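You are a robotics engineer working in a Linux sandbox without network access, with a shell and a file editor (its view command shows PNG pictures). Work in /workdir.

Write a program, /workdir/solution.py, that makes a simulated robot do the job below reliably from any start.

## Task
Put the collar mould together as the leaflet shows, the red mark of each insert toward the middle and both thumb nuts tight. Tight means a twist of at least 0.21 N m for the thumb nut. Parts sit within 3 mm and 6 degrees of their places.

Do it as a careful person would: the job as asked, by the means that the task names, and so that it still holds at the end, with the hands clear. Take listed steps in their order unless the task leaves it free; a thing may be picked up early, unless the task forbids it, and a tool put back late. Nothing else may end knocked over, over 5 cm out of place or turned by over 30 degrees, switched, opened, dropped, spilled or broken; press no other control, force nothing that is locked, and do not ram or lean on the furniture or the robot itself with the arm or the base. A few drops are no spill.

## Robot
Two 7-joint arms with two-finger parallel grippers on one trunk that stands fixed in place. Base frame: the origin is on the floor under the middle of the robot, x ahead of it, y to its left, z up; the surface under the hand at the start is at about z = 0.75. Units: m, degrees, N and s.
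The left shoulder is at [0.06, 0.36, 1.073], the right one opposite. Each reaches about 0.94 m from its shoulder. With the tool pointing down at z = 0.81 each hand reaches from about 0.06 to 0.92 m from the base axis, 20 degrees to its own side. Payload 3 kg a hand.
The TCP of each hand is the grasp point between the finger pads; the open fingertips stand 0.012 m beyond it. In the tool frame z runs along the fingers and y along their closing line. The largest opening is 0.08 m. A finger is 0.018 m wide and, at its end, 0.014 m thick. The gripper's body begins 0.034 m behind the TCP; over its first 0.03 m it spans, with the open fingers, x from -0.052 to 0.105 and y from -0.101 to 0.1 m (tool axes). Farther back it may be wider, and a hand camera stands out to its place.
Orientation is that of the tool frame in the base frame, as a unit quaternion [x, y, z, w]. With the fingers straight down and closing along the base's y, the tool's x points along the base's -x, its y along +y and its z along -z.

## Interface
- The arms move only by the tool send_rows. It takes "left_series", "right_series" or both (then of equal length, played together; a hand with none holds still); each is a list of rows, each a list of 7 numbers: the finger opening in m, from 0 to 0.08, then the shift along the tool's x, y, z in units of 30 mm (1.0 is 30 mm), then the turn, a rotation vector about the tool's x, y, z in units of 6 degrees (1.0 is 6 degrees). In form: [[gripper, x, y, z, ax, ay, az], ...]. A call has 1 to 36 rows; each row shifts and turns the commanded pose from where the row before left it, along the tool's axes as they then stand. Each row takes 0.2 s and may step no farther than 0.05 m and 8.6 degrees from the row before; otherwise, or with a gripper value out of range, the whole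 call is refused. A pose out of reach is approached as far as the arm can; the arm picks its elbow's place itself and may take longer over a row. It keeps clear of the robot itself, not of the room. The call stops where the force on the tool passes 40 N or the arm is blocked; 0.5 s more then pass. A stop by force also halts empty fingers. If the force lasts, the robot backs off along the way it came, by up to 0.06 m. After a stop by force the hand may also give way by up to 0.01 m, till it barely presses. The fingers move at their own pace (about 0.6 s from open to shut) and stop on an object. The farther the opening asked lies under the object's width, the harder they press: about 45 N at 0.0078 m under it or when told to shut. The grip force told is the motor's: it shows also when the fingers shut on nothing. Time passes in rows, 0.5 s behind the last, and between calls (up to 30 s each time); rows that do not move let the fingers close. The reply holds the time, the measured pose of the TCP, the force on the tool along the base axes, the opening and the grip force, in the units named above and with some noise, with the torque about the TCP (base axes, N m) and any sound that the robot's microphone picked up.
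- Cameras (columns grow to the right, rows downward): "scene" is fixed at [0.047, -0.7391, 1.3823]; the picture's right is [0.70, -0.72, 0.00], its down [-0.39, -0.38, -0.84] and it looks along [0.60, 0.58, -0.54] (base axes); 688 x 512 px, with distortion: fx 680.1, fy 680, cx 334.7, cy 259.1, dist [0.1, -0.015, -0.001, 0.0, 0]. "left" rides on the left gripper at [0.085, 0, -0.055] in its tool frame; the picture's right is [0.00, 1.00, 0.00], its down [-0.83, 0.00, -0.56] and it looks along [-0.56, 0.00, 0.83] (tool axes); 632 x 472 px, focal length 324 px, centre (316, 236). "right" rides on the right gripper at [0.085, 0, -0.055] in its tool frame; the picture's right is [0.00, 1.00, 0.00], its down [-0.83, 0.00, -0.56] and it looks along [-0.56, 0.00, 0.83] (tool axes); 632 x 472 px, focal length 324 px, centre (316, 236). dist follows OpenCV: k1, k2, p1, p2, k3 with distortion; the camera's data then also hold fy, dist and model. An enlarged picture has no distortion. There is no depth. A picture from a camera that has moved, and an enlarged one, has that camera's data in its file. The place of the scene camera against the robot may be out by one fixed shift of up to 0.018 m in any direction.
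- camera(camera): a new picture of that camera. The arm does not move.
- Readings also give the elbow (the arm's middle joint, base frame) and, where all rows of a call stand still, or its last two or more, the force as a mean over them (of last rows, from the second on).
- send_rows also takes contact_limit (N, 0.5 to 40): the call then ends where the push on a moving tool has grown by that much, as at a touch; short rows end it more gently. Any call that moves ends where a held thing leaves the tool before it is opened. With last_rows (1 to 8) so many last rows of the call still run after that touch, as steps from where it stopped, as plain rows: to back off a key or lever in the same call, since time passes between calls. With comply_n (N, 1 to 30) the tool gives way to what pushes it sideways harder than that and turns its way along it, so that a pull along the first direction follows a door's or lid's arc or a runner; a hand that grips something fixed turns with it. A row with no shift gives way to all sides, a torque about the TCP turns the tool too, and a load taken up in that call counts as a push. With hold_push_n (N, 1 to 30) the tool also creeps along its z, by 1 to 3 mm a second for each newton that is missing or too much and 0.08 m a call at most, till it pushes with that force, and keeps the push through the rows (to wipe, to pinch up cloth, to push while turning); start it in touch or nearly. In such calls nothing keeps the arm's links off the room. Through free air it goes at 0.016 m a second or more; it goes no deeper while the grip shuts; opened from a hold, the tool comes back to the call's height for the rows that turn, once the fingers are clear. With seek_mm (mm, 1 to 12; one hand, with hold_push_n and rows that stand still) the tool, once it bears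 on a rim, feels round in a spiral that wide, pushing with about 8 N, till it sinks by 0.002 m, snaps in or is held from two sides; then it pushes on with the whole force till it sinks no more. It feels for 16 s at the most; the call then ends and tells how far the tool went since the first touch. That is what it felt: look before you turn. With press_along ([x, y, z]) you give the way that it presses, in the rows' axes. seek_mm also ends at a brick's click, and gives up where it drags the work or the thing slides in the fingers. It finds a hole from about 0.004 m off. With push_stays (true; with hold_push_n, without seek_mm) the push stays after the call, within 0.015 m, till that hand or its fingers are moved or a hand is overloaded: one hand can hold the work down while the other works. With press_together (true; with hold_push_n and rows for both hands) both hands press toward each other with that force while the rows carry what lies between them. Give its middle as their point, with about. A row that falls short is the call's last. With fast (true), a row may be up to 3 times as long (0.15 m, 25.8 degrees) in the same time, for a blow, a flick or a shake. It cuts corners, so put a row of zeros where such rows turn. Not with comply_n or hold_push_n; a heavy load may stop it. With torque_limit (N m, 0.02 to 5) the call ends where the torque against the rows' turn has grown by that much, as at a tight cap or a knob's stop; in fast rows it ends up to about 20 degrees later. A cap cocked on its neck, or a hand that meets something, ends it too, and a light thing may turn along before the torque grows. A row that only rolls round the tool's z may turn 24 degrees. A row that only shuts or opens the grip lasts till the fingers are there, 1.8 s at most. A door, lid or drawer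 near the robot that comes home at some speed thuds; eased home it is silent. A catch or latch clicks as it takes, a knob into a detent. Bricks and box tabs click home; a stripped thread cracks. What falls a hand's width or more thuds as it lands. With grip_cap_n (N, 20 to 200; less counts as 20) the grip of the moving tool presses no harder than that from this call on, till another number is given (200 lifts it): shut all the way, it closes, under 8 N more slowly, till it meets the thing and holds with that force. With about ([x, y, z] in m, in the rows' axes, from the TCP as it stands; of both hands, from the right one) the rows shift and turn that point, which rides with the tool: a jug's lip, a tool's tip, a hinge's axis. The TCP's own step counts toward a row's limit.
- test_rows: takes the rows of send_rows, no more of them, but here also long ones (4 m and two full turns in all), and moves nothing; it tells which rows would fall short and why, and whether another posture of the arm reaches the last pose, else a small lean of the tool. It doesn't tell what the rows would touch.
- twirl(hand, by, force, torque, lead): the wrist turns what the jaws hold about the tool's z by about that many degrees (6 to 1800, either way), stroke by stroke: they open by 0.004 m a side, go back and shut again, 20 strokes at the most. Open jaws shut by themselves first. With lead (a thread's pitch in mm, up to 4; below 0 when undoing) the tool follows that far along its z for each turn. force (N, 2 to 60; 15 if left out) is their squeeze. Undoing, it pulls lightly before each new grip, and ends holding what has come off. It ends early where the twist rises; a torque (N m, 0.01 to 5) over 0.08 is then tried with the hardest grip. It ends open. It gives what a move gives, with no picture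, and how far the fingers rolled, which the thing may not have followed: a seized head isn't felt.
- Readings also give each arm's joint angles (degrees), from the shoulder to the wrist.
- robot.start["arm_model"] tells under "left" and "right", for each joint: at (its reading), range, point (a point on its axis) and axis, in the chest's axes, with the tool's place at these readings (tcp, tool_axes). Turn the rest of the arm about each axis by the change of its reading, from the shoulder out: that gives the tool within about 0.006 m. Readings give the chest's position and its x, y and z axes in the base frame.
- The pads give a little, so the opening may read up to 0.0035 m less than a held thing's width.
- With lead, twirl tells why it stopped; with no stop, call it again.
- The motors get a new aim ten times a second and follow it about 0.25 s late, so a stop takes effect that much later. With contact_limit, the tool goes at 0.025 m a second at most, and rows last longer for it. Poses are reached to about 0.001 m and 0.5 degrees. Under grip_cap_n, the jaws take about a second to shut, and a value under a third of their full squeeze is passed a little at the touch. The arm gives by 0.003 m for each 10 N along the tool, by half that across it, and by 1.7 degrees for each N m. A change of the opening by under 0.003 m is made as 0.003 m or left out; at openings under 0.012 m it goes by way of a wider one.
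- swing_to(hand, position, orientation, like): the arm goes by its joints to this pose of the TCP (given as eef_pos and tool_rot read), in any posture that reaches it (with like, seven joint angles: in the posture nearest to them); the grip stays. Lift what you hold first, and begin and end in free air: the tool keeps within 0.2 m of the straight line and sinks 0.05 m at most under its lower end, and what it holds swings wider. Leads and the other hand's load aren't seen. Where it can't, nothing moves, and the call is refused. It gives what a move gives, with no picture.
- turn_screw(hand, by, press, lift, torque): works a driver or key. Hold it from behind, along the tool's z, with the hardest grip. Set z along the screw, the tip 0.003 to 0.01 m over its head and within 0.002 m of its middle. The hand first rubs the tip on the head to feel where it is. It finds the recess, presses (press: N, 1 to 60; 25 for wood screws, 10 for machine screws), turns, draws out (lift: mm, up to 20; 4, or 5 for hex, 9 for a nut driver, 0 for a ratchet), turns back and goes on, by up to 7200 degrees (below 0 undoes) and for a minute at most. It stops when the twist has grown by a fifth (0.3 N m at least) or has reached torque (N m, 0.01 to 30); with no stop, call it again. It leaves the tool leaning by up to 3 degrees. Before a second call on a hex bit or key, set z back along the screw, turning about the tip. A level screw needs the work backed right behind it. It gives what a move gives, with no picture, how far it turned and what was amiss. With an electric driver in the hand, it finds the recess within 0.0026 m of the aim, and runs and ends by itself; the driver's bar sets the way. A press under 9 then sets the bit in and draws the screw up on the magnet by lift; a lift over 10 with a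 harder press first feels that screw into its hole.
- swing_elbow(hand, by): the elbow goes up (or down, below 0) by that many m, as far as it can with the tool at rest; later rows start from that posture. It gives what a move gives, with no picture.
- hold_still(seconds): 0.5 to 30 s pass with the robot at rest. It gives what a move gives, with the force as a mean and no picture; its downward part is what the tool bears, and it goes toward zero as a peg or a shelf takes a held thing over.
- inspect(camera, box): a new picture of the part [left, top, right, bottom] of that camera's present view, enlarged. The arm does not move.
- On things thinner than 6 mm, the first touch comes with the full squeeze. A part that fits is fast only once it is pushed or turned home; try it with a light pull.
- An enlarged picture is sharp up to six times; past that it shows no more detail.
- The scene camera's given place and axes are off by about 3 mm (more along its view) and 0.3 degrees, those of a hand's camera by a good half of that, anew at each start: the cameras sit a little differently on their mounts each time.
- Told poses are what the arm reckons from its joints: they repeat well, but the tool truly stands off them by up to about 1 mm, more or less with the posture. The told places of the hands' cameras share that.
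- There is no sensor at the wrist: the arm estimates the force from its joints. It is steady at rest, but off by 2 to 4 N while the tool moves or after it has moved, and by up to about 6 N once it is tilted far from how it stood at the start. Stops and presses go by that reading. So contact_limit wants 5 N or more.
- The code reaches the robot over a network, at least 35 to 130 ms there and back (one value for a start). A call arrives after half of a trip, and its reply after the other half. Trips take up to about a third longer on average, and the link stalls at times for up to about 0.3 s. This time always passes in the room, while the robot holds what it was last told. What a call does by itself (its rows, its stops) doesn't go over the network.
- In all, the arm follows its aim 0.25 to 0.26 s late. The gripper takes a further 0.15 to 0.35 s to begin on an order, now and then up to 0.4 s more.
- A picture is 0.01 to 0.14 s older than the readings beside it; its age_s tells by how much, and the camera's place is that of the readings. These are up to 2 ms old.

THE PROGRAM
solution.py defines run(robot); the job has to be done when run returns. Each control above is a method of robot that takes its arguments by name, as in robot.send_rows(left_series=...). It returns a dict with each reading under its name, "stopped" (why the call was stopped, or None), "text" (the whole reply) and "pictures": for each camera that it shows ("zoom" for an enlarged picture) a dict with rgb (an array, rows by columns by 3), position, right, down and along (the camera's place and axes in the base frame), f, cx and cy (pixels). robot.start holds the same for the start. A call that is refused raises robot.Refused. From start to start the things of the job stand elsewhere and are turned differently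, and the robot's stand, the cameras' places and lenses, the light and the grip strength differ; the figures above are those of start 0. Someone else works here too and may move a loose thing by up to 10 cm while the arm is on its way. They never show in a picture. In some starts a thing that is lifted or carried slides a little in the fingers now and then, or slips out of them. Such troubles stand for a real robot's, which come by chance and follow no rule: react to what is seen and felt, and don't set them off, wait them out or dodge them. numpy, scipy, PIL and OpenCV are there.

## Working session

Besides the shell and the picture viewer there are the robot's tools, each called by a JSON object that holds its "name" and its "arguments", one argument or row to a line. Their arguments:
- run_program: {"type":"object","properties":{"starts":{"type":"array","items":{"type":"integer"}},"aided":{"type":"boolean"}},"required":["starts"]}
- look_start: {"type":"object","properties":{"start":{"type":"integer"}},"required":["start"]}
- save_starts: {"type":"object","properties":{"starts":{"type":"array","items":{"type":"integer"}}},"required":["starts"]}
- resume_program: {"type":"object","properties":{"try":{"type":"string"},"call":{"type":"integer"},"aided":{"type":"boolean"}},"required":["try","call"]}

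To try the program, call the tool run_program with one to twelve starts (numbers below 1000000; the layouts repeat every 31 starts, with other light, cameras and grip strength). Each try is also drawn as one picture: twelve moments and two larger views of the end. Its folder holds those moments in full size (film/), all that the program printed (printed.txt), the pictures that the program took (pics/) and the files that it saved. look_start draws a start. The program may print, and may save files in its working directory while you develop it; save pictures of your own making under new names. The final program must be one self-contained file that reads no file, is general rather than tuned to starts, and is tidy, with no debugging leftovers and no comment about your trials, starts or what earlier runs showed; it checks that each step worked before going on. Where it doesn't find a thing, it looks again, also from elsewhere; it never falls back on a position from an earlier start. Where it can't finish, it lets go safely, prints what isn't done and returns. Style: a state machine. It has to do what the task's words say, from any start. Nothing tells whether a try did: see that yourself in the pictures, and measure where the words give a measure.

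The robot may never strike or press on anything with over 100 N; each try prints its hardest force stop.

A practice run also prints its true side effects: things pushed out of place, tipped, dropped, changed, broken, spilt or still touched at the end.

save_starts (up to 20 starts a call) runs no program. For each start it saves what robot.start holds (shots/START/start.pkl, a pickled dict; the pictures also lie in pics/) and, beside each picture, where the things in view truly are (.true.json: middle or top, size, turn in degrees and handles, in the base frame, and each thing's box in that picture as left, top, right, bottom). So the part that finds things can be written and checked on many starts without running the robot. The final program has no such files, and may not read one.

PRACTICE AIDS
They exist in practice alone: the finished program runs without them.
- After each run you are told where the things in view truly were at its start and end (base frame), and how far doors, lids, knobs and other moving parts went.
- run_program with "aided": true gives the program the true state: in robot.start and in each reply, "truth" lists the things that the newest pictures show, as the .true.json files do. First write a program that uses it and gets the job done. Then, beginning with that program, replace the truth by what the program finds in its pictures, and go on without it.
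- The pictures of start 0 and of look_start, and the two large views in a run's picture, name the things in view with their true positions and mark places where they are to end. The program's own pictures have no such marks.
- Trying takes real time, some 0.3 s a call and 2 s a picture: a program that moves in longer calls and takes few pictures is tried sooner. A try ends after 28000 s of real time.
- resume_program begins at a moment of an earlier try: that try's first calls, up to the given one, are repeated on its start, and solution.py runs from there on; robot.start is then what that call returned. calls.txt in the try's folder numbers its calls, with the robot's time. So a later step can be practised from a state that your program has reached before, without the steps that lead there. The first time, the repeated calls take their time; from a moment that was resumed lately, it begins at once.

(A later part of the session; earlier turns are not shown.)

```bash
cd /workdir && cat src/f_room.py src/g_plan.py src/h_hand.py
```

```text
# ---------------------------------------------------------------- reach and clearance

SHOULDERS = {"left": np.array([60.0, 360.0, 323.0]), "right": np.array([60.0, -360.0, 323.0])}
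FINGERTIP = 12.0
PITCHES = np.array([0, 10, -10, 20, -20, 29, -29, 37, -37, -44])


def tool_at(position, yaw=0.0, pitch=0.0):
    """A tool pose with the fingers down; a pitch above 0 points them away from the camera's side."""
    return frame(position, turn(UP * yaw) @ turn([0, -pitch, 0]) @ np.diag([-1.0, 1.0, -1.0]))


def wrist_middle(side, positions):
    """The tool's yaw at these positions when the last joint is in the middle of its range."""
    out = positions - SHOULDERS[side]
    return np.degrees(np.arctan2(out[..., 1], out[..., 0])) + (-45 if side == "left" else 45)


def strain(side, tools):
    """How near each tool pose is to the arm's limits: 0 at ease, infinite beyond them."""
    positions, axes = tools[..., :3, 3], tools[..., :3, 2]
    cost = 0.0
    for lift in (0, 50):
        out = positions + UP * lift - 207 * axes - SHOULDERS[side]
        along = (out * axes).sum(-1)
        stretch = np.hypot(np.sqrt((out * out).sum(-1) - along ** 2) - 88, along)
        cost += np.where((stretch > 711) | (stretch < 275), np.inf, (np.maximum(np.abs(stretch - 500) - 170, 0) / 32) ** 2)
    yaws = np.degrees(np.arctan2(-tools[..., 0, 1], tools[..., 1, 1]))
    twist = np.abs(wrap(yaws - wrist_middle(side, positions)))
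    return cost + np.where(twist > 155, np.inf, np.maximum(twist - 115, 0) / 30 + twist / 1000)


@lru_cache(None)
def hand_outline(opening):
    """Points on the fingers and points on the gripper's body, in the tool's frame."""
    rows = ((0, FINGERTIP), (7, FINGERTIP), (14, FINGERTIP), (14, 0), (21, -14), (28, -26))
    tips = [(x, side * (opening / 2 + y), z) for x in (-9, 0, 9) for side in (-1, 1) for y, z in rows]
    body = [(x * share, y, z) for x, z in ((24, -35), (32, -70), (32, -102)) for share in (-1, 0, 1)
            for y in np.linspace(-102, 102, 13)]
    camera = [(x, y, z) for x, z in ((45, -65), (62, -50), (78, -34), (95, -38), (106, -55)) for y in (-18, 0, 18)]
    wrist = [(x, y, z) for x, y in ring(52, sides=12) for z in (-120, -180, -250)]
    return np.array(tips), np.array(body + camera + wrist, float)


class Relief:
    """The height of the things on the table, cell by cell, widened by several margins."""

    def __init__(self, things):
        height = np.zeros(CELLS.shape[:2], np.float32)
        for thing in things:
            for corners, planes in thing.shape.solids:
                cells = np.round((apply(thing.pose, corners)[:, 1::-1] - CORNER[::-1]) / CELL).astype(np.int32)
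                under = cv2.fillConvexPoly(np.zeros(height.shape, np.uint8), cv2.convexHull(cells), 1) > 0
                roofs = planes @ inverse(thing.pose)
                roofs = roofs[roofs[:, 2] > 0.1]
                tops = (-(CELLS[under] @ roofs[:, :3].T + roofs[:, 3]) / roofs[:, 2]).min(1)
                height[under] = np.maximum(height[under], tops)
        self.maps = {cells: cv2.dilate(height, cv2.getStructuringElement(cv2.MORPH_ELLIPSE, (2 * cells + 1,) * 2))
                     for cells in (1, 3, 8)}

    def height(self, points, margin):
        cells = np.clip(np.round((points[..., :2] - CORNER) / CELL).astype(int), 0, np.array(CELLS.shape[:2]) - 1)
        return self.maps[margin][cells[..., 0], cells[..., 1]]

    def lift(self, tools, points, margin):
        """How far each tool pose has to rise for these points of the tool to be clear."""
        points = np.einsum("nij,kj->nki", tools[:, :3, :3], points) + tools[:, None, :3, 3]
        return (self.height(points, margin) - points[..., 2]).max(1)

    def crowding(self, tools, opening):
        """How near the open hand comes to things at each pose: 0 if clear, infinite if it touches."""
        tips, body = hand_outline(round(opening))
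        touches = (self.lift(tools, tips, 1) > 0.5) | (self.lift(tools, body, 3) > -1)
        return np.where(touches, np.inf, 0.5 * (self.lift(tools, tips, 3) > 0.5) + (self.lift(tools, body, 8) > -6))

    def headroom(self, tools, opening, load):
        """How far each tool pose has to rise for the hand and the points of its load to travel freely."""
        tips, body = hand_outline(round(opening))
        return np.maximum(self.lift(tools, np.vstack([tips, load]), 8), self.lift(tools, body, 3)) + 12


# ---------------------------------------------------------------- planning

GYRATION = 110.0        # radius at which the table's friction acts on the base


@dataclass
class Leg:
    """One carry: a hand takes a thing at one tool pose and brings it to a goal."""
    cost: float
    side: str
    grasp: np.ndarray
    goal: np.ndarray
    thing: Thing = None
    seat: Seat = None


@dataclass
class Pull:
    """A move of the base, which is too heavy to lift: where on its axis it is held, and the poses that it passes."""
    handle: float
    way: np.ndarray


def opening_for(kind):
    return kind.width + {PLATE: 19, INSERT: 16}.get(kind, 12)


def relay_cost(kind):
    return {CORE_PIN: 14, PLATE: 9, GUIDE_PIN: 5}.get(kind, 3.5)


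@lru_cache(None)
def grasps(kind):
    """Tool poses in the thing's frame, by yaw and by pitch, and what each one costs."""
    yaws = np.arange(0, 360, {PLATE: 180, BASE: 90}.get(kind, 15))
    pitches = PITCHES[:{PLATE: 5, BASE: 7}.get(kind)]
    tools = []
    for yaw, pitch in itertools.product(yaws, pitches):
        short = heading(yaw) * np.sign(pitch) * kind.width / 4 * (abs(pitch) > 35)
        raised = min(abs(pitch) / 8, 3) if kind in (PLATE, BASE) else 0
        tools.append(tool_at(UP * (kind.hold - 2 + raised) - short, yaw, pitch) @ at(z=-2))
    skew = np.abs(wrap(yaws, 60)) / 8 * (kind is INSERT)
    return np.reshape(tools, (len(yaws), len(pitches), 4, 4)), skew[:, None] + np.abs(pitches) / 16


@lru_cache(None)
def rim_of(kind):
    """Points on the outline that a thing covers on the table."""
    outline = kind.face if kind.period else ring(kind.width / 2, sides=8)
    return Shape().loop(rectangle(426, 195) + [0, 97] if kind is LEAFLET else outline, 0, 16).points


class Planner:
    """Chooses hands, grasps and places among the things as they are known now."""

    def __init__(self, things, room, shunned=()):
        self.things, self.room, self.shunned = things, room, shunned
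        self.base = of_kind(things, BASE)[0]

    def without(self, thing):
        return Relief([other for other in self.things if other is not thing])

    def grasp_costs(self, side, kind, pose, relief, seated=False):
        """What it costs this hand to stand at each grasp of a thing at that pose."""
        tools, costs = grasps(kind)
        tools = pose @ tools
        costs = costs + strain(side, tools)
        if seated and kind is INSERT:
            costs[np.arange(len(costs)) % 12 > 0] = np.inf
        for tool in (tool for hand, tool in self.shunned if hand == side):
            near = np.linalg.norm(tools[..., :3, 3] - tool[:3, 3], axis=-1) < 20
            costs += 6 * near * (np.linalg.norm(tools[..., :3, :3] - tool[:3, :3], axis=(-1, -2)) < 0.42)
        reached = np.isfinite(costs)
        costs[reached] += relief.crowding(tools[reached], opening_for(kind))
        return costs

    def legs(self, kind, start, goal, relief, seated):
        """All single carries from a pose to a goal. Only an insert's mark fixes the goal's yaw."""
        legs = []
        for side in SHOULDERS:
            here = self.grasp_costs(side, kind, start, relief)
            if not np.isfinite(here).any():
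                continue
            there = self.grasp_costs(side, kind, goal, relief, seated)
            count = len(here)
            for shift in (0,) if kind in (INSERT, BASE) else range(count):
                turned = goal @ at(yaw=shift * 360 / count)
                costs = here + np.roll(there, -shift, 0) + abs(wrap(yaw_of(turned) - yaw_of(start))) / 400
                best = np.unravel_index(costs.argmin(), costs.shape)
                if np.isfinite(costs[best]):
                    legs.append(Leg(costs[best], side, start @ grasps(kind)[0][best], turned))
        return sorted(legs, key=lambda leg: leg.cost)

    def spots(self, thing, relief, toward, avoid):
        """Free places on the table for a thing, those on its way first."""
        (near, right), (far, left) = self.room
        places = np.array([(x, y, 0.0) for x in np.arange(near, far, 15) for y in np.arange(right, left, 20)])
        places = places[np.argsort(np.linalg.norm(places - thing.place, axis=1) + 1.2 * np.linalg.norm(places - toward, axis=1))]
        yaws = {INSERT: range(0, 360, 45), PLATE: range(0, 180, 30)}.get(thing.kind, (0,))
        poses = []
        for yaw in yaws:
            points = places[:, None] + apply(at(yaw=yaw), np.vstack([rim_of(thing.kind), rim_of(thing.kind) / 3]))
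            free = (relief.height(points, 8).max(1) == 0) & (points[..., :2] >= self.room[0]).all((1, 2))
            free &= (points[..., :2] <= self.room[1]).all((1, 2))
            if avoid is not None:
                free &= avoid.height(points, 8).max(1) == 0
            poses += [(index, yaw) for index in np.flatnonzero(free)]
        return [at(*places[index], yaw) for index, yaw in sorted(poses)]

    def relay(self, thing, target, future, avoid=None):
        """Carries to a free place from which one more carry takes the thing to its target."""
        relief, legs = self.without(thing), []
        if not any(np.isfinite(self.grasp_costs(side, thing.kind, thing.pose, relief)).any() for side in SHOULDERS):
            return legs
        for spot in self.spots(thing, relief, target[:3, 3], avoid):
            onward = self.legs(thing.kind, spot, target, future, True)[:1]
            for leg in self.legs(thing.kind, thing.pose, spot, relief, False)[:1] if onward else ():
                leg.cost += onward[0].cost + relay_cost(thing.kind) + len(legs) / 60
                legs.append(leg)
            if len(legs) >= 60:
                break
        return legs

    def toward_seat(self, seat):
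        """The carries that bring a part to this seat or nearer to it, the best first."""
        target, legs = self.base.pose @ seat.offset, []
        for thing in of_kind(self.things, seat.kind):
            relief = self.without(thing)
            direct = self.legs(thing.kind, thing.pose, target, relief, True)
            for leg in direct:
                leg.seat = seat
            easy = direct and direct[0].cost < 4
            for leg in direct + ([] if easy else self.relay(thing, target, relief)):
                leg.thing = thing
                legs.append(leg)
        return sorted(legs, key=lambda leg: leg.cost)

    def pulls(self, handle):
        """For many straight pulls at a handle on its axis, the poses that the base passes as it trails behind."""
        start, shares, ways = self.base.pose @ at(handle), np.linspace(0, 1, 7), []
        for shift in grid(210, 15):
            lag = wrap(yaw_of(start) + 180 * (handle < 0) - np.degrees(np.arctan2(shift[1], shift[0])))
            fading = np.exp(-shares * np.linalg.norm(shift) * abs(handle) / (STUD ** 2 + GYRATION ** 2))
            turns = 2 * np.degrees(np.arctan(np.tan(np.radians(lag / 2)) * fading)) - lag
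            if not handle or abs(lag) < 110:
                ways.append([at(*share * shift) @ start @ at(yaw=yaw) @ at(-handle) for share, yaw in zip(shares, turns)])
        return np.array(ways)

    def blocking(self, ways):
        """The other things and, for each way of the base, which of them stand in it."""
        others = [thing for thing in self.things if thing is not self.base]
        ways = np.linalg.inv(ways)
        blocked = np.zeros((len(ways), len(others)), bool)
        for column, thing in enumerate(others):
            points = apply(thing.pose, rim_of(thing.kind))
            local = ways[..., :2, :3] @ points.T + ways[..., :2, 3:]
            gaps = (np.abs(local) - [[120], [48]]).max(-2).min(-1)
            blocked[:, column] = gaps.min(1) < np.minimum(11, gaps[:, 0] - 1)
        return others, blocked

    def filling(self, kind, seats, goals):
        """What it costs to fill these seats of one kind, for each pose of the base."""
        tools, costs = (table[:, :5] for table in grasps(kind))
        alone, parts = Relief([self.base]), of_kind(self.things, kind)
        seats = seats[:len(parts)]
        picks = np.array([[self.grasp_costs(side, kind, part.pose, self.without(part)) for side in SHOULDERS] for part in parts])
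        table = np.zeros((len(seats), len(parts), len(goals)))
        for row, seat in enumerate(seats):
            crowding = alone.crowding((self.base.pose @ seat.offset @ tools).reshape(-1, 4, 4), opening_for(kind))
            own = costs + crowding.reshape(costs.shape)
            if kind is INSERT:
                own[np.arange(len(own)) % 12 > 0] = np.inf
            places = np.stack([own + strain(side, goals[:, None, None] @ (seat.offset @ tools)) for side in SHOULDERS], 1)
            for column, pick in enumerate(picks):
                paired = pick[..., :5] + (places if kind is INSERT else places.min(2, keepdims=True))
                relayed = min(pick.min(), 20) + places.min((1, 2, 3)) + relay_cost(kind)
                table[row, column] = np.minimum(np.minimum(paired.min((1, 2, 3)), relayed), 60)
            if kind is NUT:
                table[row] += np.minimum(2 * places[..., 0].min((1, 2)), 60)
        orders = itertools.permutations(range(len(parts)), len(seats))
        return np.min([table[np.arange(len(seats)), list(order)].sum(0) for order in orders], 0)

    def base_costs(self, seats, handle, ways):
        """What each pull costs, together with the work that it leaves the hands."""
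        goals = ways[:, -1]
        tools, costs = grasps(BASE)
        ends = ways[:, [0, -1], None, None] @ (at(handle) @ tools)
        costs = np.min([(costs + strain(side, ends).sum(1)).min((1, 2)) for side in SHOULDERS], 0)
        distance = np.linalg.norm((goals - self.base.pose) @ [handle, 0, 0, 1], axis=1)
        costs = np.where(distance > 1, costs / 2 + distance / 80 + 2 + (handle != 0), 0)
        others, blocked = self.blocking(ways)
        fees = [np.inf if thing.kind in (BLOCK, LEAFLET, PLATE, CORE_PIN) else relay_cost(thing.kind) for thing in others]
        costs += np.where(blocked, fees, 0).sum(1)
        corners = goals[:, :2, :3] @ lifted(BASE.face, 0).T + goals[:, :2, 3:]
        costs[((corners < self.room[0, :, None] - 3) | (corners > self.room[1, :, None] + 3)).any((1, 2))] = np.inf
        free = np.isfinite(costs)
        for kind in {seat.kind for seat in seats} & {thing.kind for thing in others} if free.any() else ():
            costs[free] += self.filling(kind, [seat for seat in seats if seat.kind is kind], goals[free])
        for leaflet, seat in itertools.product(of_kind(self.things, LEAFLET), seats):
            x, y, _ = apply(inverse(leaflet.pose), (goals @ seat.offset)[:, :3, 3]).T
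            gap = np.hypot(np.maximum(np.abs(x) - 213, 0), np.maximum(-y, 0))
            costs += np.where(gap < 54, 30, np.maximum(70 - gap, 0) / 40)
        return costs

    def best_pull(self, seats):
        """The pull that brings the base to where the hands can fill these seats; None if it stands well."""
        options = []
        for handle in (0, -STUD, STUD):
            ways = self.pulls(handle)
            costs = self.base_costs(seats, handle, ways)
            options.append((costs.min(), Pull(handle, ways[costs.argmin()])))
        cost, pull = min(options, key=lambda option: option[0])
        return pull if np.isfinite(cost) and not np.allclose(pull.way[0], pull.way[-1]) else None

    def toward_pull(self, pull, seats):
        """The carries that clear the base's way or, once that is clear, the pull itself."""
        others, blocked = self.blocking(pull.way[None])
        goal = pull.way[-1]
        if blocked.any():
            thing = others[blocked[0].argmax()]
            way = [Thing(BASE, pose, self.base.shape) for pose in pull.way]
            future = Relief([other for other in others if other is not thing] + way[-1:])
            targets = [goal @ seat.offset for seat in seats if seat.kind is thing.kind]
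            legs = [leg for target in targets for leg in self.relay(thing, target, future, Relief(way))]
        else:
            thing, handle = self.base, at(pull.handle)
            legs = self.legs(BASE, thing.pose @ handle, goal @ handle, self.without(thing), False)
            legs = [Leg(leg.cost, leg.side, leg.grasp, goal) for leg in legs]
        for leg in legs:
            leg.thing = thing
        return sorted(legs, key=lambda leg: leg.cost)


# ---------------------------------------------------------------- the hands

class Trouble(Exception):
    """A step did not go as it should."""


class Hand:
    def __init__(self, robot, side):
        self.robot, self.side = robot, side
        self.mount = None
        self.grip = 80.0
        self.read(robot.start)

    def read(self, reply):
        position, quaternion = reply[f"{self.side}_eef_pos"], reply[f"{self.side}_tool_rot"]
        self.pose = frame(np.array(position) * 1000 - TABLE_ORIGIN, Rotation.from_quat(quaternion).as_matrix())
        self.opening = reply[f"{self.side}_opening"] * 1000
        self.elbow = np.array(reply[f"{self.side}_elbow"]) * 1000 - TABLE_ORIGIN
        return reply["stopped"]

    def wound(self, pose):
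        """A tool pose's yaw, counted within the range of the wrist."""
        middle = wrist_middle(self.side, pose[:3, 3])
        return middle + wrap(yaw_of(pose) - middle)

    def between(self, start, end, step=45.0, angle=8.3):
        """Tool poses on the straight way from one pose to another."""
        yaws = np.array([self.wound(start), self.wound(end)])
        lean = turn(-UP * yaws[0]) @ start[:3, :3]
        change = turn_vector(lean.T @ turn(-UP * yaws[1]) @ end[:3, :3])
        shift = end[:3, 3] - start[:3, 3]
        count = int(max(np.linalg.norm(shift) / step, (np.ptp(yaws) + np.linalg.norm(change)) / angle)) + 1
        return [frame(start[:3, 3] + share * shift,
                      turn(UP * (yaws[0] + share * (yaws[1] - yaws[0]))) @ lean @ turn(share * change))
                for share in np.arange(1, count + 1) / count]

    def row(self, shift=(0, 0, 0), rotation=(0, 0, 0)):
        return [float(value) for value in (self.grip / 1000, *np.divide(shift, 30), *np.divide(rotation, 6))]

    def rows(self, poses, step=45.0, angle=8.3):
        rows, last = [], self.pose
        for pose in poses:
            for point in self.between(last, pose, step, angle):
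                change, last = inverse(last) @ point, point
                rows.append(self.row(change[:3, 3], turn_vector(change[:3, :3])))
        return rows

    def send(self, rows, **options):
        """Plays rows and tells why they were stopped, if they were."""
        for first in range(0, len(rows), 36):
            stopped = self.read(self.robot.send_rows(**{f"{self.side}_series": rows[first:first + 36]}, **options))
            if stopped:
                return stopped
        return None

    def move(self, *poses, step=45.0, angle=8.3, **options):
        """Goes through these poses, which are expected to be free."""
        stopped = self.send(self.rows(poses, step, angle), **options)
        miss = inverse(self.pose) @ poses[-1]
        if stopped or np.linalg.norm(miss[:3, 3]) > 6 or np.linalg.norm(turn_vector(miss[:3, :3])) > 4:
            raise Trouble(f"the {self.side} hand did not get through: {stopped or 'it fell short'}")

    def reaches(self, poses):
        reply = self.robot.test_rows(**{f"{self.side}_series": self.rows(poses, 300, 60)})
        return f"{self.side} hand would fall short" not in reply

        self.grip = opening
        return self.send([self.row()])

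    def roll(self, angle):
        """Rows that turn the tool about its own axis; above 0 they tighten a thread."""
        count = int(abs(angle) / 23.9) + 1
        return [self.row(rotation=(0, 0, angle / count))] * count

    def raise_elbow(self):
        """Brings the elbow back above the arm when it has swung to the side."""
        out = unit((self.pose[:3, 3] - SHOULDERS[self.side])[:2])
        x, y, _ = self.elbow - SHOULDERS[self.side]
        if not -110 < (out[0] * y - out[1] * x) * np.sign(SHOULDERS[self.side][1]) < 45:
            self.read(self.robot.swing_elbow(hand=self.side, by=0.2))

    def route(self, goal, relief, load):
        """The lowest way over the things on the table to a pose above the goal."""
        options = []
        for limit in max(self.pose[0, 3], goal[0, 3]) - np.array([0, 50, 100, 150, 220, 300]):
            corners = [self.pose, *(at(x=min(0, limit - pose[0, 3])) @ pose for pose in (self.pose, goal)), goal]
            legs = [self.between(a, b, 15, 6) for a, b in zip(corners, corners[1:])]
            way = np.array([self.pose] + sum(legs, []))
            needed = way[:, 2, 3] + relief.headroom(way, self.opening if len(load) else self.grip, load)
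            corners = [at(z=max(0, needed.max() - pose[2, 3])) @ pose for pose in corners]
            way[:, 2, 3] = np.maximum(way[:, 2, 3], needed.max())
            cost = 3 * needed.max() + 15 * len(way) + 2000 * np.isinf(strain(self.side, way)).mean()
            corners += [at(z=max(0, needed[-1] - goal[2, 3])) @ goal]
            options.append((cost, corners))
        return min(options, key=lambda option: option[0])[1]

    def travel(self, goal, relief, load=np.zeros((0, 3))):
        """Rises, crosses the table and comes down to the goal, or to where it is still clear above it."""
        raised, *corners, end = self.route(goal, relief, load)
        if raised[2, 3] > self.pose[2, 3] + 2:
            self.move(raised, step=25)
        kept = [pose for pose, after in zip(corners, corners[1:]) if min(span(pose[:3, 3], after[:3, 3]),
                                                                         span(pose[:3, 3], raised[:3, 3])) > 1]
        self.move(*kept, corners[-1])
        if end[2, 3] < corners[-1][2, 3] - 2:
            self.move(end, step=25)
        self.raise_elbow()

    def look(self):
        self.read(self.robot.hold_still(seconds=0.5))
        reply = self.robot.camera(camera=self.side)
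        return View(reply["pictures"][self.side], self.pose, self.opening, self.mount)

    def look_closely(self, point, radius):
        """A whole picture and an enlarged one of the surroundings of a point."""
        view = self.look()
        half = np.clip(radius / view.pixel_size(point), 40, 200) * view.size / view.size[1]
        middle = np.clip(view.project(point), half, view.size - half)
        reply = self.robot.inspect(camera=self.side, box=[int(value) for value in (*middle - half, *middle + half)])
        return [view, View(reply["pictures"]["zoom"], self.pose, self.opening, view.mount)]
```

```bash
cd /workdir && cat src/j_job.py; cat dev/z_dev.py; cat dev/lg.sh dev/exp.sh
```

```text
# ---------------------------------------------------------------- the job

STROKE = 260.0          # of the wrist, when it turns a nut
THREAD = 1.5            # pitch of the studs
NUT_DOWN = 54.0         # height of a nut's foot on the cover plate
TWIST = 0.27            # N m that a nut has to bear without turning


class Job:
    """The state machine. Each state is a method that returns the next one."""

    def __init__(self, robot):
        self.robot = robot
        self.hands = {side: Hand(robot, side) for side in SHOULDERS}
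        self.seats = leaflet_steps()
        self.tight = []
        self.things, self.shunned = [], []
        self.room = self.pull = None
        self.base_settled = False
        self.leg = self.hold = self.target = None
        self.setbacks = self.tries = self.carries = 0

    def run(self):
        state = self.survey
        while state:
            try:
                state = state()
            except (Trouble, self.robot.Refused) as trouble:
                print(f"{state.__name__}: {trouble}")
                self.setbacks += 1
                state = self.recover if self.setbacks <= 10 else self.finish

    # what is known

    @property
    def base(self):
        return of_kind(self.things, BASE)[0]

    @property
    def hand(self):
        return self.hands[self.leg.side]

    def open_seats(self):
        return [seat for seat in self.seats if not seat.filled]

    def others(self, *left_out):
        return [thing for thing in self.things if thing not in left_out]

    def planner(self):
        return Planner(self.things, self.room, self.shunned)

    def mould_shape(self, without=None):
        shape = Shape().add(BASE.shape, np.eye(4))
        for seat in self.seats:
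            if seat.filled and seat is not without:
                shape.add(seat.kind.shape, seat.offset)
        return shape

    def park(self, hand):
        side = np.sign(SHOULDERS[hand.side][1])
        rest = tool_at([500, side * 260, 430])
        if np.linalg.norm(hand.pose[:3, 3] - rest[:3, 3]) > 20:
            hand.travel(rest, Relief(self.things))

    def take_turn(self, side):
        for hand in self.hands.values():
            if hand.side != side:
                self.park(hand)

    def sight(self, views, thing, hiding=()):
        """Finds a thing in close pictures, notes where it is and returns its pose as this hand sees it."""
        pose = locate(views, thing, [*self.others(thing, *(other for other, _ in hiding)),
                                     *(Thing(other.kind, pose, other.shape) for other, pose in hiding)])
        if pose is None:
            raise Trouble(f"the {thing.kind.name} is not where it was")
        if thing.kind is INSERT:
            pose, plain = toward_mark(views, pose)
            if plain < 0.1:
                raise Trouble("the red mark of the insert cannot be made out")
        thing.pose = at(*(pose - thing.pose)[:2, 3]) @ thing.pose @ at(yaw=wrap(yaw_of(pose) - yaw_of(thing.pose)))
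        return pose

    # states

    def survey(self):
        """Looks at the whole table, from more and more places until all that is needed is found."""
        views = {side: [] for side in self.hands}
        wanted = {kind: sum(seat.kind is kind for seat in self.open_seats()) if kind.hold else 1 for kind in KINDS}
        wanted[BASE], earlier = 1, self.things
        x = min(self.base.place[0] - 40, 720) if earlier else 500
        rounds = ((0, 160, -160, 0), (0, 290, -340, 0), (30, 40, -430, 0), (-60, 310, -40, 0), (0, 200, -200, 60))
        for number, (ahead, *sideways, yaw) in enumerate(rounds):
            for (side, hand), y in zip(self.hands.items(), sideways):
                hand.grip = 80.0
                pitch = -20 if not self.things and not number else -8
                hand.travel(tool_at([max(x + ahead, 430), y, 325], -yaw * np.sign(y), pitch), Relief(self.things))
                views[side].append(hand.look())
                if self.room is None:
                    start = Hand(self.robot, side)
                    hand.mount = find_mount([View(self.robot.start["pictures"][side], start.pose, start.opening),
                                             *views[side]])
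                    for view in views[side] if hand.mount is not None else ():
                        view.remount(hand.mount)
            search = Search(sum(views.values(), []))
            for kind in KINDS if number else KINDS[:1]:
                shape = self.mould_shape() if kind is BASE else kind.shape
                search.find(kind, wanted[kind], shape, [thing.pose for thing in of_kind(earlier, kind)])
            missing = [kind.name for kind in KINDS if len(of_kind(search.things, kind)) < wanted[kind]]
            if BASE.name in missing:
                x = 500 + 70 * number
                continue
            x = min(search.things[0].place[0] - 40, 720)
            if number:
                self.things = search.things
                if not missing:
                    break
        if missing:
            print("not found:", ", ".join(missing))
        if BASE.name in missing:
            return self.finish
        points = [apply(thing.pose, rim_of(thing.kind))[:, :2] for thing in self.things if thing.kind is not LEAFLET]
        points = np.vstack(points + ([] if self.room is None else [self.room]))
        self.room = np.array([points.min(0), points.max(0)])
        self.pull, self.base_settled = None, False
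        return self.choose

    def choose(self):
        """Settles on the next carry, in the leaflet's order."""
        if any(seat.kind is NUT and seat.filled and seat not in self.tight for seat in self.seats):
            return self.screw
        seats, planner = self.open_seats(), self.planner()
        if not seats:
            return self.verify
        if self.carries > 45 or any(not of_kind(self.things, kind) for kind in (seats[0].kind,)):
            return self.finish
        if not self.base_settled and all(seat.kind is INSERT for seat in self.seats if seat.filled):
            self.pull, self.base_settled = planner.best_pull(seats), True
        legs = planner.toward_pull(self.pull, seats) if self.pull else []
        if not legs:
            self.pull, legs = None, planner.toward_seat(seats[0])
        if not legs:
            raise Trouble(f"no hand can bring the {seats[0].kind.name} to its place")
        self.leg, self.tries = legs[0], 0
        self.carries += 1
        self.take_turn(self.leg.side)
        ends = self.leg.grasp, self.leg.goal @ inverse(self.leg.thing.pose) @ self.leg.grasp
        for count, end in enumerate(ends, 1):
            if not self.hand.reaches([at(z=lift) @ tool for tool in ends[:count] for lift in (50, 0, 50)]):
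                self.shunned.append((self.leg.side, end))
                return self.choose
        return self.approach

    def approach(self):
        """Brings the open hand above the thing and looks where exactly it is."""
        hand, thing = self.hand, self.leg.thing
        hand.grip = opening_for(thing.kind)
        hand.travel(at(z=45 + 60 * max(0, -self.leg.grasp[2, 0])) @ self.leg.grasp, Relief(self.things))
        before = thing.pose
        views = hand.look_closely(apply(before, UP * thing.kind.top * 0.7), min(thing.kind.width + 16, 60))
        pose = self.sight(views, thing)
        if span(pose[:3, 3], before[:3, 3]) > 8 or abs(wrap(yaw_of(pose) - yaw_of(before))) > 10:
            return self.choose
        self.leg.grasp = at(z=pose[2, 3] - before[2, 3]) @ thing.pose @ inverse(before) @ self.leg.grasp
        return self.grasp

    def grasp(self):
        hand, kind, tool = self.hand, self.leg.thing.kind, self.leg.grasp
        hand.move(at(z=hand.pose[2, 3] - tool[2, 3]) @ tool, at(z=kind.top + 18 - kind.hold) @ tool, step=20)
        try:
            hand.move(tool, step=5, contact_limit=9)
        except Trouble:
            self.shunned.append((hand.side, tool))
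            raise
        hand.set_grip(0.0)
        if not -4 < hand.opening - kind.width < (8 if kind is INSERT else 2.5):
            raise Trouble(f"the fingers did not take the {kind.name}")
        self.hold = inverse(tool) @ self.leg.thing.pose
        return self.drag if kind is BASE else self.carry

    def drag(self):
        """Pulls the base over the table."""
        hand = self.hand
        hand.move(*(pose @ inverse(self.pull.way[0]) @ hand.pose for pose in self.pull.way[1:]), step=8, angle=2.5)
        self.release()
        return self.survey

    def carry(self):
        """Takes the part to a point above its goal."""
        kind, tool = self.leg.thing.kind, self.leg.goal @ inverse(self.hold)
        if kind is PLATE and self.leg.seat:
            tool = at(*-65 * tool[:3, 1] * np.sign(tool[:3, 1] @ (tool[:3, 3] - SHOULDERS[self.leg.side]))) @ tool
        load = apply(self.hold, np.vstack([rim_of(kind), rim_of(kind) / 3]))
        self.hand.travel(tool, Relief(self.others(self.leg.thing)), load)
        return self.aim

    def aim(self):
        """Measures how the part sits in the fingers and where its place is."""
        hand, leg, kind = self.hand, self.leg, self.leg.thing.kind
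        held = hand.pose @ self.hold
        low = leg.seat.entry if leg.seat else held[2, 3]
        top = apply(held, UP * kind.top)
        views = hand.look_closely((top + [*leg.goal[:2, 3], low]) / 2, 0.4 * (top[2] - low) + min(kind.width, 44) / 2 + 8)
        if hand.opening < kind.width - 4.5:
            raise Trouble(f"the {kind.name} has slipped from the fingers")
        hold = locate_held(views, kind, self.hold)
        if hold is None:
            raise Trouble(f"the {kind.name} cannot be made out in the fingers")
        self.hold = hold
        if leg.seat:
            inside = inverse(self.base.pose) @ leg.goal
            held = Thing(kind, hand.pose @ hold, kind.shape)
            before = self.base.pose
            mould = self.sight(views[:1], self.base, [(leg.thing, held.pose)])
            if kind is PLATE and span(mould[:3, 3], before[:3, 3]) < 2.5:
                mould = at(*(mould + before)[:3, 3] / 2, yaw_of(mould + before))
            if leg.seat.host:
                host = leg.seat.host
                pose = mould @ host.offset
                shape = among(host.kind.shape, pose, [held, Thing(BASE, mould, self.mould_shape(host))])
                mould = fit(views, shape, pose, (1, 1, 0.2, 0, 0, 0.3), 1.5)[0] @ inverse(host.offset)
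            leg.goal = self.base.pose @ inside
            self.target = at(*(mould @ inside)[:3, 3], yaw_of(mould @ inside))
        else:
            self.target = leg.goal
        return self.lower

    def lower(self):
        """Lets the part down until it rests, feeling for the hole if it stops above it."""
        hand, leg, kind = self.hand, self.leg, self.leg.thing.kind
        tool = at(*1.2 * (self.tries > 1) * heading(137 * self.tries)) @ self.target @ inverse(self.hold)
        entry = leg.seat.entry - leg.seat.offset[2, 3] if leg.seat else 0

        def height():
            return (hand.pose @ self.hold)[2, 3] - self.target[2, 3]

        if span(hand.pose[:3, 3], tool[:3, 3]) > 15:
            hand.move(at(z=max(0, entry + 15 - height())) @ hand.pose, at(z=entry + 15) @ tool, step=20)
        hand.move(at(z=entry + 10) @ tool, step=15)
        hand.move(at(z=entry + 4) @ tool, step=12)
        entered = True
        if kind is PLATE and leg.seat:
            hand.send(hand.rows([at(z=entry - 6) @ tool], 3), contact_limit=7)
            hold = locate_held([hand.look()], kind, self.hold)
            entered = height() < entry - 3 and hold is not None and tilt_of(inverse(hold) @ self.hold) < 1.5
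        if entered:
            hand.send(hand.rows([at(z=-4) @ tool], 4), contact_limit=8)
        for _ in range(3 if entered and leg.seat else 0):
            before = height()
            if before < 2.2:
                break
            hand.send([hand.row()] * 5, hold_push_n=10, seek_mm=1.5 if kind is PLATE else 3,
                      press_along=list(-hand.pose[2, :3]))
            if height() > before - 1:
                break
        if height() < 2.2:
            return self.release
        self.tries += 1
        if self.tries > 7 or not leg.seat:
            raise Trouble(f"the {kind.name} does not go down")
        hand.move(at(z=entry + 20 - height()) @ hand.pose, step=8)
        return self.carry

    def release(self):
        hand, kind = self.hand, self.leg.thing.kind
        hand.set_grip(opening_for(kind))
        self.hold = None
        hand.move(at(z=15) @ hand.pose, at(z=45) @ hand.pose, step=15)
        self.leg.thing.pose = self.leg.goal
        return self.check if self.leg.seat else self.note

    def note(self):
        """Looks where the thing has come to stand on the table."""
        thing = self.leg.thing
        self.sight([self.hand.look()], thing)
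        return self.choose

    def seated(self, views, seat, nominal):
        """A part's pose in the base's frame, measured near a seat, or None if it does not show there."""
        self.base.shape = self.mould_shape(seat)
        part = Thing(seat.kind, self.base.pose @ nominal, seat.kind.shape)
        mould = self.sight(views[:1], self.base, [(part, part.pose)])
        shape = among(seat.kind.shape, mould @ nominal, [Thing(BASE, mould, self.base.shape)])
        pose, share = fit(views, shape, mould @ nominal, (1, 1, 3, 2, 2, 3 if seat.kind.period else 0), 3)
        self.base.shape = self.mould_shape()
        if seat.kind is INSERT:
            pose = toward_mark(views, pose)[0]
        return inverse(mould) @ pose if share > 0.7 * seat.kind.doubt + 0.05 else None

    def check(self):
        """Looks whether the part sits in its place."""
        thing, seat = self.leg.thing, self.leg.seat
        views = self.hand.look_closely(apply(thing.pose, UP * thing.kind.top), min(thing.kind.width, 44) / 2 + 18)
        self.things.remove(thing)
        pose = self.seated(views, seat, seat.offset)
        if pose is None:
            raise Trouble(f"the {thing.kind.name} does not show in its place")
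        miss = inverse(seat.offset) @ pose
        if np.linalg.norm(miss[:3, 3]) > 2.5 or tilt_of(miss) > 5 or abs(yaw_of(miss)) > 5:
            thing.pose = self.base.pose @ pose
            self.things.append(thing)
            return self.choose
        seat.filled = True
        self.base.shape = self.mould_shape()
        print(f"{thing.kind.name} in place")
        return self.choose

    def screw(self):
        """Runs a nut down its stud, stroke by stroke, and makes sure that it bears the twist."""
        seat = next(seat for seat in self.seats if seat.kind is NUT and seat.filled and seat not in self.tight)
        place = (self.base.pose @ seat.offset)[:3, 3]
        side = min(self.hands, key=lambda side: strain(side, tool_at(place, wrist_middle(side, place)))
                   + 0.3 * (side != self.leg.side))
        hand, yaw = self.hands[side], wrist_middle(side, place) + STROKE / 2
        self.take_turn(side)
        hand.grip = opening = NUT.width + 7
        hand.travel(tool_at(place + UP * (NUT.hold + 35), yaw), Relief(self.things))
        place = (self.sight([hand.look()], self.base) @ seat.offset)[:3, 3]
        height, lowest = place[2] + NUT.hold, place[2] - seat.offset[2, 3] + NUT_DOWN + NUT.hold - 1
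        hand.move(tool_at([*place[:2], height + 16], yaw), step=15)
        hand.move(tool_at([*place[:2], height], yaw), step=5, contact_limit=9)
        hand.set_grip(0.0)
        if abs(hand.opening - NUT.width) > 3:
            raise Trouble("the fingers did not take the nut")

        def regrip():
            hand.grip = opening
            rows = [hand.row()] + hand.roll(hand.wound(hand.pose) - yaw)
            hand.grip = 0.0
            hand.send(rows + [hand.row()])

        stopped = seat.offset[2, 3] < NUT_DOWN + 1 or hand.send(hand.roll(STROKE), hold_push_n=4, torque_limit=0.35)
        borne = False
        for _ in range(16):
            regrip()
            if stopped:
                hand.send(hand.roll(90))
                regrip()
                stopped = hand.read(self.robot.twirl(hand=side, by=40, force=45, torque=TWIST))
                borne, stopped = "torque asked for" in (stopped or ""), None
                if borne:
                    break
            else:
                sink = np.clip(hand.pose[2, 3] - lowest, 0, THREAD * STROKE / 360)
                stopped = hand.send([hand.row((0, 0, sink))] + hand.roll(STROKE), torque_limit=0.35)
        hand.set_grip(opening + 6)
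        hand.move(at(z=15) @ hand.pose, at(z=45) @ hand.pose, step=15)
        down = at(*seat.offset[:2, 3], NUT_DOWN)
        pose = self.seated(hand.look_closely(apply(self.base.pose @ down, UP * NUT.top), 33), seat, down)
        if pose is None or pose[2, 3] > NUT_DOWN + 2 or not borne:
            raise Trouble("the nut is not tight")
        seat.offset = down
        self.base.shape = self.mould_shape()
        self.tight.append(seat)
        print("thumb nut tight")
        return self.choose

    def verify(self):
        return self.finish

    def recover(self):
        """Frees the hands, so that the table can be looked at anew."""
        for hand in self.hands.values():
            if hand.grip == 0:
                if self.hold is not None and hand.opening > self.leg.thing.kind.width - 4.5 and self.leg.thing.kind is not BASE:
                    self.leg.goal, self.leg.seat = self.leg.thing.pose, None
                    load = apply(self.hold, rim_of(self.leg.thing.kind))
                    hand.travel(self.leg.grasp, Relief(self.others(self.leg.thing)), load)
                    hand.send(hand.rows([at(z=-3) @ self.leg.grasp], 4), contact_limit=8)
                hand.set_grip(min(hand.opening + 14, 80))
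        self.hold = None
        return self.survey

    def finish(self):
        """Takes the hands out of the way and tells what is not done."""
        for hand in self.hands.values():
            self.park(hand)
        left = [seat.kind.name for seat in self.open_seats()]
        left += ["tightening a nut"] * (2 - len(self.tight))
        print("not done: " + ", ".join(left) if left else "the mould is together and both nuts are tight")
        return None


def run(robot):
    Job(robot).run()


# ---- development instrumentation
import pickle, traceback
_SH = []; _LOG = open('log.txt', 'w'); _T = {'t': 0, 'state': '', 'truth': []}
def _log(*a): print(*a, file=_LOG, flush=True)
np.set_printoptions(precision=1, suppress=True, linewidth=200)
def _p(P): return '(%.1f %.1f %.1f y%.1f t%.1f)' % (*P[:3, 3], yaw_of(P), min(tilt_of(P), 180 - tilt_of(P))) if P is not None else 'None'
_print = print
def print(*a, **k):
    _print(*a, **k)
    if 'file' not in k: _print('PRINT', *a, file=_LOG, flush=True)
class _Spy:
    def __init__(s, r): s.r = r; s.start = r.start; s.Refused = r.Refused; s.n = 0; s.side = 'left'
    def __getattr__(s, name):
        def call(**k):
            r = getattr(s.r, name)(**k); s.n += 1; _T['t'] = r.get('time', _T['t']); _T['n'] = s.n
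            if r.get('truth'): _T['truth'] = r['truth']
            side = k.get('hand') or k.get('camera') or ('left' if 'left_series' in k else 'right' if 'right_series' in k else s.side); s.side = side
            opt = {a: b for a, b in k.items() if not a.endswith('series') and a not in ('hand', 'camera', 'box', 'press_along')}
            ex = {a: r[a] for a in r if not a.startswith(("left", "right", "chest", "stopped")) and a not in ('stopped', 'text', 'time', 'truth', 'pictures')}
            if name in ('camera', 'inspect'): return r
            if name == 'test_rows':
                if ex: _log('  #%d test' % s.n, ex)
                return r
            P = frame(np.array(r[side + '_eef_pos']) * 1000 - TABLE_ORIGIN, Rotation.from_quat(r[side + '_tool_rot']).as_matrix())
            _log('  #%d %.1f %s %s%d %s %s o%.1f g%.0f F%s T%.2f el%s' % (s.n, r['time'], side[0], name[:5], len(k.get(side + '_series', [])), opt or '', _p(P), r[side + '_opening'] * 1000, r[side + '_grasp_force'], np.round(r[side + '_ft_force']).astype(int), r[side + '_torque'][2], np.round(np.array(r[side + '_elbow']) * 1000 - TABLE_ORIGIN).astype(int)), r['stopped'] or '', ex or '')
            return r
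        return call
_vinit = View.__init__
def _vi(self, picture, tool, opening, mount=None):
    _vinit(self, picture, tool, opening, mount); self.idx = len(_SH)
    _SH.append((_T['state'], {k: picture[k] for k in ('rgb', 'position', 'right', 'down', 'along', 'f', 'cx', 'cy')}, tool, opening, mount, _T['truth']))
View.__init__ = _vi
_fit = fit
def fit(views, shape, pose, *a, **k):
    r = _fit(views, shape, pose, *a, **k)
    if _T['state'] != 'survey':
        _log('    fit v%s n%d' % ([v.idx for v in views], len(shape.points)), _p(r[0]), 'moved', r[0][:3, 3] - pose[:3, 3], 'share %.2f' % r[1])
    return r
_mark = toward_mark
def toward_mark(views, pose):
    r = _mark(views, pose)
    if _T['state'] != 'survey': _log('    mark %.0f plain %.2f' % (yaw_of(r[0]), r[1]))
    return r
def _wrap(name):
    f = getattr(Job, name)
    def g(self):
        _T['state'] = name; _log('%s t=%.0f call %s' % (name.upper(), _T['t'], _T.get('n')))
        r = f(self)
        if name == 'survey':
            _log('  things', [t.kind.name[:4] + _p(t.pose) for t in self.things]); _log('  mounts', [h.mount[:3, 3] if h.mount is not None else None for h in self.hands.values()])
        if name == 'choose' and r == self.approach:
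            l = self.leg; _log('  leg', l.thing.kind.name, l.side, 'cost %.1f' % l.cost, 'grasp', _p(l.grasp), 'goal', _p(l.goal), 'seat' if l.seat else 'table')
        if name == 'aim': _log('  hold', self.hold[:3, 3], 'axis', np.degrees(self.hold[:2, 2]), 'target', _p(self.target), 'tool', _p(self.target @ inverse(self.hold)))
        return r
    g.__name__ = name; setattr(Job, name, g)
for _n in 'survey choose approach grasp drag carry aim lower release note check screw verify recover finish right tip'.split():
    if hasattr(Job, _n): _wrap(_n)
_run = run
def run(robot):
    try: _run(_Spy(robot))
    except Exception: _print(traceback.format_exc()[-900:]); _log(traceback.format_exc())
    finally: pickle.dump(_SH, open('sh.pkl', 'wb')); _print('t=%.0f' % _T['t'])
#!/bin/bash
# lg.sh run [from] [to]
sed -E 's/ \{"(left|right) joints allow[^}]*\}//; s/\{.seconds.: 0.5\} //; s/; the commanded pose is now the measured one//' /workdir/runs/$1*/log.txt | sed -n "${2:-1},${3:-\$}p" | cut -c1-${W:-170}
#!/bin/bash
cd /workdir; cat src/[a-z]_*.py dev/z_dev.py "$1" > solution.py; python -m py_compile solution.py
```

```bash
cd /workdir && grep -l "left the tool" runs/*/log.txt; for f in $(grep -l "left the tool" runs/*/log.txt); do echo == $f; grep -B4 "left the tool" $f | cut -c1-150; done | head -70; ls runs | tail -20
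```

```text
runs/015_start8/log.txt
runs/016_start0/log.txt
runs/018_start3/log.txt
runs/018_start4/log.txt
runs/020_start8/log.txt
runs/022_start7/log.txt
runs/022_start8/log.txt
== runs/015_start8/log.txt
  #26 46.2 r send_4  (745.1 -20.3 47.0 y17.2 t0.4) o29.6 F[0 0 1] T0.08 el[ 348 -229  406]  {"right joints allow a turn about the tool's z of": [120.0
  #27 47.0 r send_1 {'contact_limit': 9} (746.0 -21.1 43.3 y17.4 t0.5) o29.6 F[1 1 1] T0.10 el[ 347 -229  407]  {"right joints allow a turn about the 
  #28 48.1 r send_1  (745.8 -20.7 43.4 y17.1 t0.5) o16.0 F[1 2 2] T-0.02 el[ 347 -229  407]  {"right joints allow a turn about the tool's z of": [120.
SLIDE t=48 call 28
  #29 51.6 r send_30  (725.3 -33.2 42.2 y43.4 t0.2) o0.0 F[ 0 -2  0] T-0.15 el[ 346 -247  433] stopped in row 14 (right hand): the held thing left the
PRINT slide: the right hand did not get through: stopped in row 14 (right hand): the held thing left the tool; the commanded pose is now the measured 
--
  #51 83.1 r send_4  (744.4 -21.8 46.3 y17.7 t0.1) o29.6 F[-2  1  1] T-0.06 el[ 347 -231  409]  {"right joints allow a turn about the tool's z of": [1
  #52 83.8 r send_1 {'contact_limit': 9} (742.8 -21.8 43.2 y17.7 t0.2) o29.6 F[-1  0  0] T0.24 el[ 347 -231  409]  {"right joints allow a turn about t
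  #53 84.8 r send_1  (742.9 -21.8 43.2 y17.6 t0.2) o16.0 F[-1  0  0] T0.19 el[ 347 -231  409]  {"right joints allow a turn about the tool's z of": [12
SLIDE t=85 call 53
  #54 87.8 r send_30  (723.1 -34.5 42.9 y43.5 t0.3) o0.0 F[ 0 -1  0] T0.06 el[ 346 -248  436] stopped in row 14 (right hand): the held thing left the 
PRINT slide: the right hand did not get through: stopped in row 14 (right hand): the held thing left the tool; the commanded pose is now the measured 
--
  #76 122.5 r send_4  (741.8 -21.4 47.1 y18.1 t0.1) o29.6 F[ 0 -1 -1] T-0.11 el[ 347 -232  413]  {"right joints allow a turn about the tool's z of": [
  #77 123.2 r send_1 {'contact_limit': 9} (741.3 -22.3 42.5 y18.1 t0.2) o29.6 F[-1 -1  0] T0.03 el[ 347 -232  411]  {"right joints allow a turn about 
  #78 124.4 r send_1  (741.2 -22.5 42.5 y17.9 t0.3) o16.0 F[-1 -2  0] T-0.10 el[ 347 -231  409]  {"right joints allow a turn about the tool's z of": [
SLIDE t=124 call 78
  #79 127.4 r send_30  (721.3 -34.3 42.2 y44.8 t0.3) o0.0 F[-1 -1  0] T0.10 el[ 345 -249  437] stopped in row 14 (right hand): the held thing left the
PRINT slide: the right hand did not get through: stopped in row 14 (right hand): the held thing left the tool; the commanded pose is now the measured 
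--
  #101 160.5 r send_4  (739.2 -21.6 47.1 y18.2 t0.2) o29.6 F[-2 -1  1] T-0.11 el[ 346 -232  415]  {"right joints allow a turn about the tool's z of": 
  #102 161.3 r send_1 {'contact_limit': 9} (739.2 -22.3 42.5 y18.2 t0.3) o29.6 F[-3 -1  1] T-0.04 el[ 347 -233  413]  {"right joints allow a turn abou
  #103 162.4 r send_1  (739.3 -22.1 42.4 y18.2 t0.3) o16.0 F[-3  0  1] T-0.01 el[ 347 -233  413]  {"right joints allow a turn about the tool's z of": 
SLIDE t=162 call 103
  #104 165.5 r send_30  (719.6 -34.7 42.3 y45.2 t0.1) o0.0 F[-2 -2  2] T-0.06 el[ 345 -250  439] stopped in row 14 (right hand): the held thing left t
PRINT slide: the right hand did not get through: stopped in row 14 (right hand): the held thing left the tool; the commanded pose is now the measured 
--
  #126 197.4 r send_4  (737.8 -23.0 47.2 y19.2 t0.1) o29.6 F[0 0 1] T-0.03 el[ 346 -234  418]  {"right joints allow a turn about the tool's z of": [12
  #127 198.2 r send_1 {'contact_limit': 9} (736.8 -22.3 42.9 y18.6 t0.4) o29.6 F[-1 -1 -1] T0.08 el[ 347 -234  416]  {"right joints allow a turn about
  #128 199.3 r send_1  (737.0 -22.9 42.2 y18.6 t0.3) o16.0 F[-1 -2 -1] T-0.19 el[ 347 -234  415]  {"right joints allow a turn about the tool's z of": 
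SLIDE t=199 call 128
  #129 202.3 r send_30  (717.1 -34.3 42.4 y44.4 t0.4) o0.0 F[-4 -1  1] T-0.13 el[ 344 -249  440] stopped in row 14 (right hand): the held thing left t
PRINT slide: the right hand did not get through: stopped in row 14 (right hand): the held thing left the tool; the commanded pose is now the measured 
--
  #151 234.9 r send_4  (735.4 -23.1 47.4 y19.0 t0.3) o30.0 F[-2 -1  0] T-0.07 el[ 345 -234  422]  {"right joints allow a turn about the tool's z of": 
  #152 235.6 r send_1 {'contact_limit': 9} (735.0 -22.5 42.7 y19.0 t0.3) o30.0 F[-1  0  1] T0.12 el[ 345 -234  419]  {"right joints allow a turn about
  #153 236.8 r send_1  (735.2 -22.9 42.9 y19.0 t0.3) o16.0 F[-1 -1  2] T-0.06 el[ 346 -233  418]  {"right joints allow a turn about the tool's z of": 
SLIDE t=237 call 153
  #154 239.9 r send_30  (710.7 -29.6 42.4 y42.3 t0.3) o0.0 F[-2  1  1] T-0.09 el[ 341 -247  445] stopped in row 13 (right hand): the held thing left t
PRINT slide: the right hand did not get through: stopped in row 13 (right hand): the held thing left the tool; the commanded pose is now the measured 
--
  #176 271.2 r send_4  (730.7 -21.0 46.4 y19.3 t0.1) o30.0 F[-2 -1  1] T0.08 el[ 344 -234  424]  {"right joints allow a turn about the tool's z of": [
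  #177 271.9 r send_1 {'contact_limit': 9} (730.7 -21.1 43.1 y19.3 t0.1) o30.0 F[-2 -2  1] T-0.13 el[ 344 -234  423]  {"right joints allow a turn abou
  #178 273.1 r send_1  (730.6 -20.7 43.3 y19.2 t0.4) o16.0 F[-3  0  0] T-0.12 el[ 345 -234  422]  {"right joints allow a turn about the tool's z of": 
SLIDE t=273 call 178
  #179 276.0 r send_30  (706.2 -27.3 43.6 y43.8 t0.3) o0.0 F[-1  0  1] T-0.25 el[ 341 -248  447] stopped in row 13 (right hand): the held thing left t
PRINT slide: the right hand did not get through: stopped in row 13 (right hand): the held thing left the tool; the commanded pose is now the measured 
--
  #201 308.6 r send_4  (727.7 -18.0 46.9 y19.0 t0.1) o30.4 F[-2  0  0] T-0.06 el[ 343 -233  426]  {"right joints allow a turn about the tool's z of": 
  #202 309.3 r send_1 {'contact_limit': 9} (726.6 -19.9 42.8 y19.0 t0.1) o30.4 F[-2  1 -1] T0.18 el[ 343 -233  425]  {"right joints allow a turn about
  #203 310.5 r send_1  (726.3 -19.4 42.5 y19.0 t0.5) o16.0 F[-3  3 -1] T0.12 el[ 344 -234  424]  {"right joints allow a turn about the tool's z of": [
SLIDE t=310 call 203
  #204 313.7 r send_30  (707.0 -33.3 43.0 y45.8 t0.1) o0.0 F[-1  0  1] T-0.12 el[ 341 -252  449] stopped in row 14 (right hand): the held thing left t
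PRINT slide: the right hand did not get through: stopped in row 14 (right hand): the held thing left the tool; the commanded pose is now the measured 
--
  #226 346.3 r send_4  (725.4 -20.7 47.0 y19.6 t0.2) o29.6 F[-2  0  2] T0.09 el[ 342 -235  430]  {"right joints allow a turn about the tool's z of": [
  #227 347.1 r send_1 {'contact_limit': 9} (725.4 -20.5 43.0 y20.1 t0.3) o29.6 F[-2 -1  1] T0.12 el[ 343 -235  427]  {"right joints allow a turn about
  #228 348.2 r send_1  (725.5 -20.5 43.1 y19.8 t0.3) o16.0 F[-1 -1  1] T0.01 el[ 343 -235  427]  {"right joints allow a turn about the tool's z of": [
SLIDE t=348 call 228
  #229 351.6 r send_30  (708.2 -32.4 42.6 y45.4 t0.4) o0.0 F[-1  0  1] T-0.09 el[ 342 -251  447] stopped in row 14 (right hand): the held thing left t
PRINT slide: the right hand did not get through: stopped in row 14 (right hand): the held thing left the tool; the commanded pose is now the measured 
--
  #251 381.5 r send_4  (723.5 -18.1 46.8 y19.8 t0.2) o30.0 F[ 0 -1  2] T-0.11 el[ 341 -234  430]  {"right joints allow a turn about the tool's z of": 
  #252 382.2 r send_1 {'contact_limit': 9} (723.9 -18.7 43.3 y19.3 t0.4) o30.0 F[-1 -1  1] T0.31 el[ 342 -234  429]  {"right joints allow a turn about
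  #253 383.4 r send_1  (723.8 -18.3 43.4 y19.5 t0.4) o16.0 F[-1  1  1] T0.20 el[ 342 -234  429]  {"right joints allow a turn about the tool's z of": [
SLIDE t=383 call 253
  #254 387.0 r send_30  (703.5 -29.2 43.0 y47.4 t0.3) o0.0 F[-2  0  0] T-0.05 el[ 341 -252  450] stopped in row 15 (right hand): the held thing left t
PRINT slide: the right hand did not get through: stopped in row 15 (right hand): the held thing left the tool; the commanded pose is now the measured 
014_start1
014_start3
014_start8
015_start8
016_start0
017_start0
018_start0
018_start3
018_start4
018_start8
019_start0
020_start8
021_start3
022_start0
022_start14
022_start7
022_start8
023_start14
024_start14
025_start14
```

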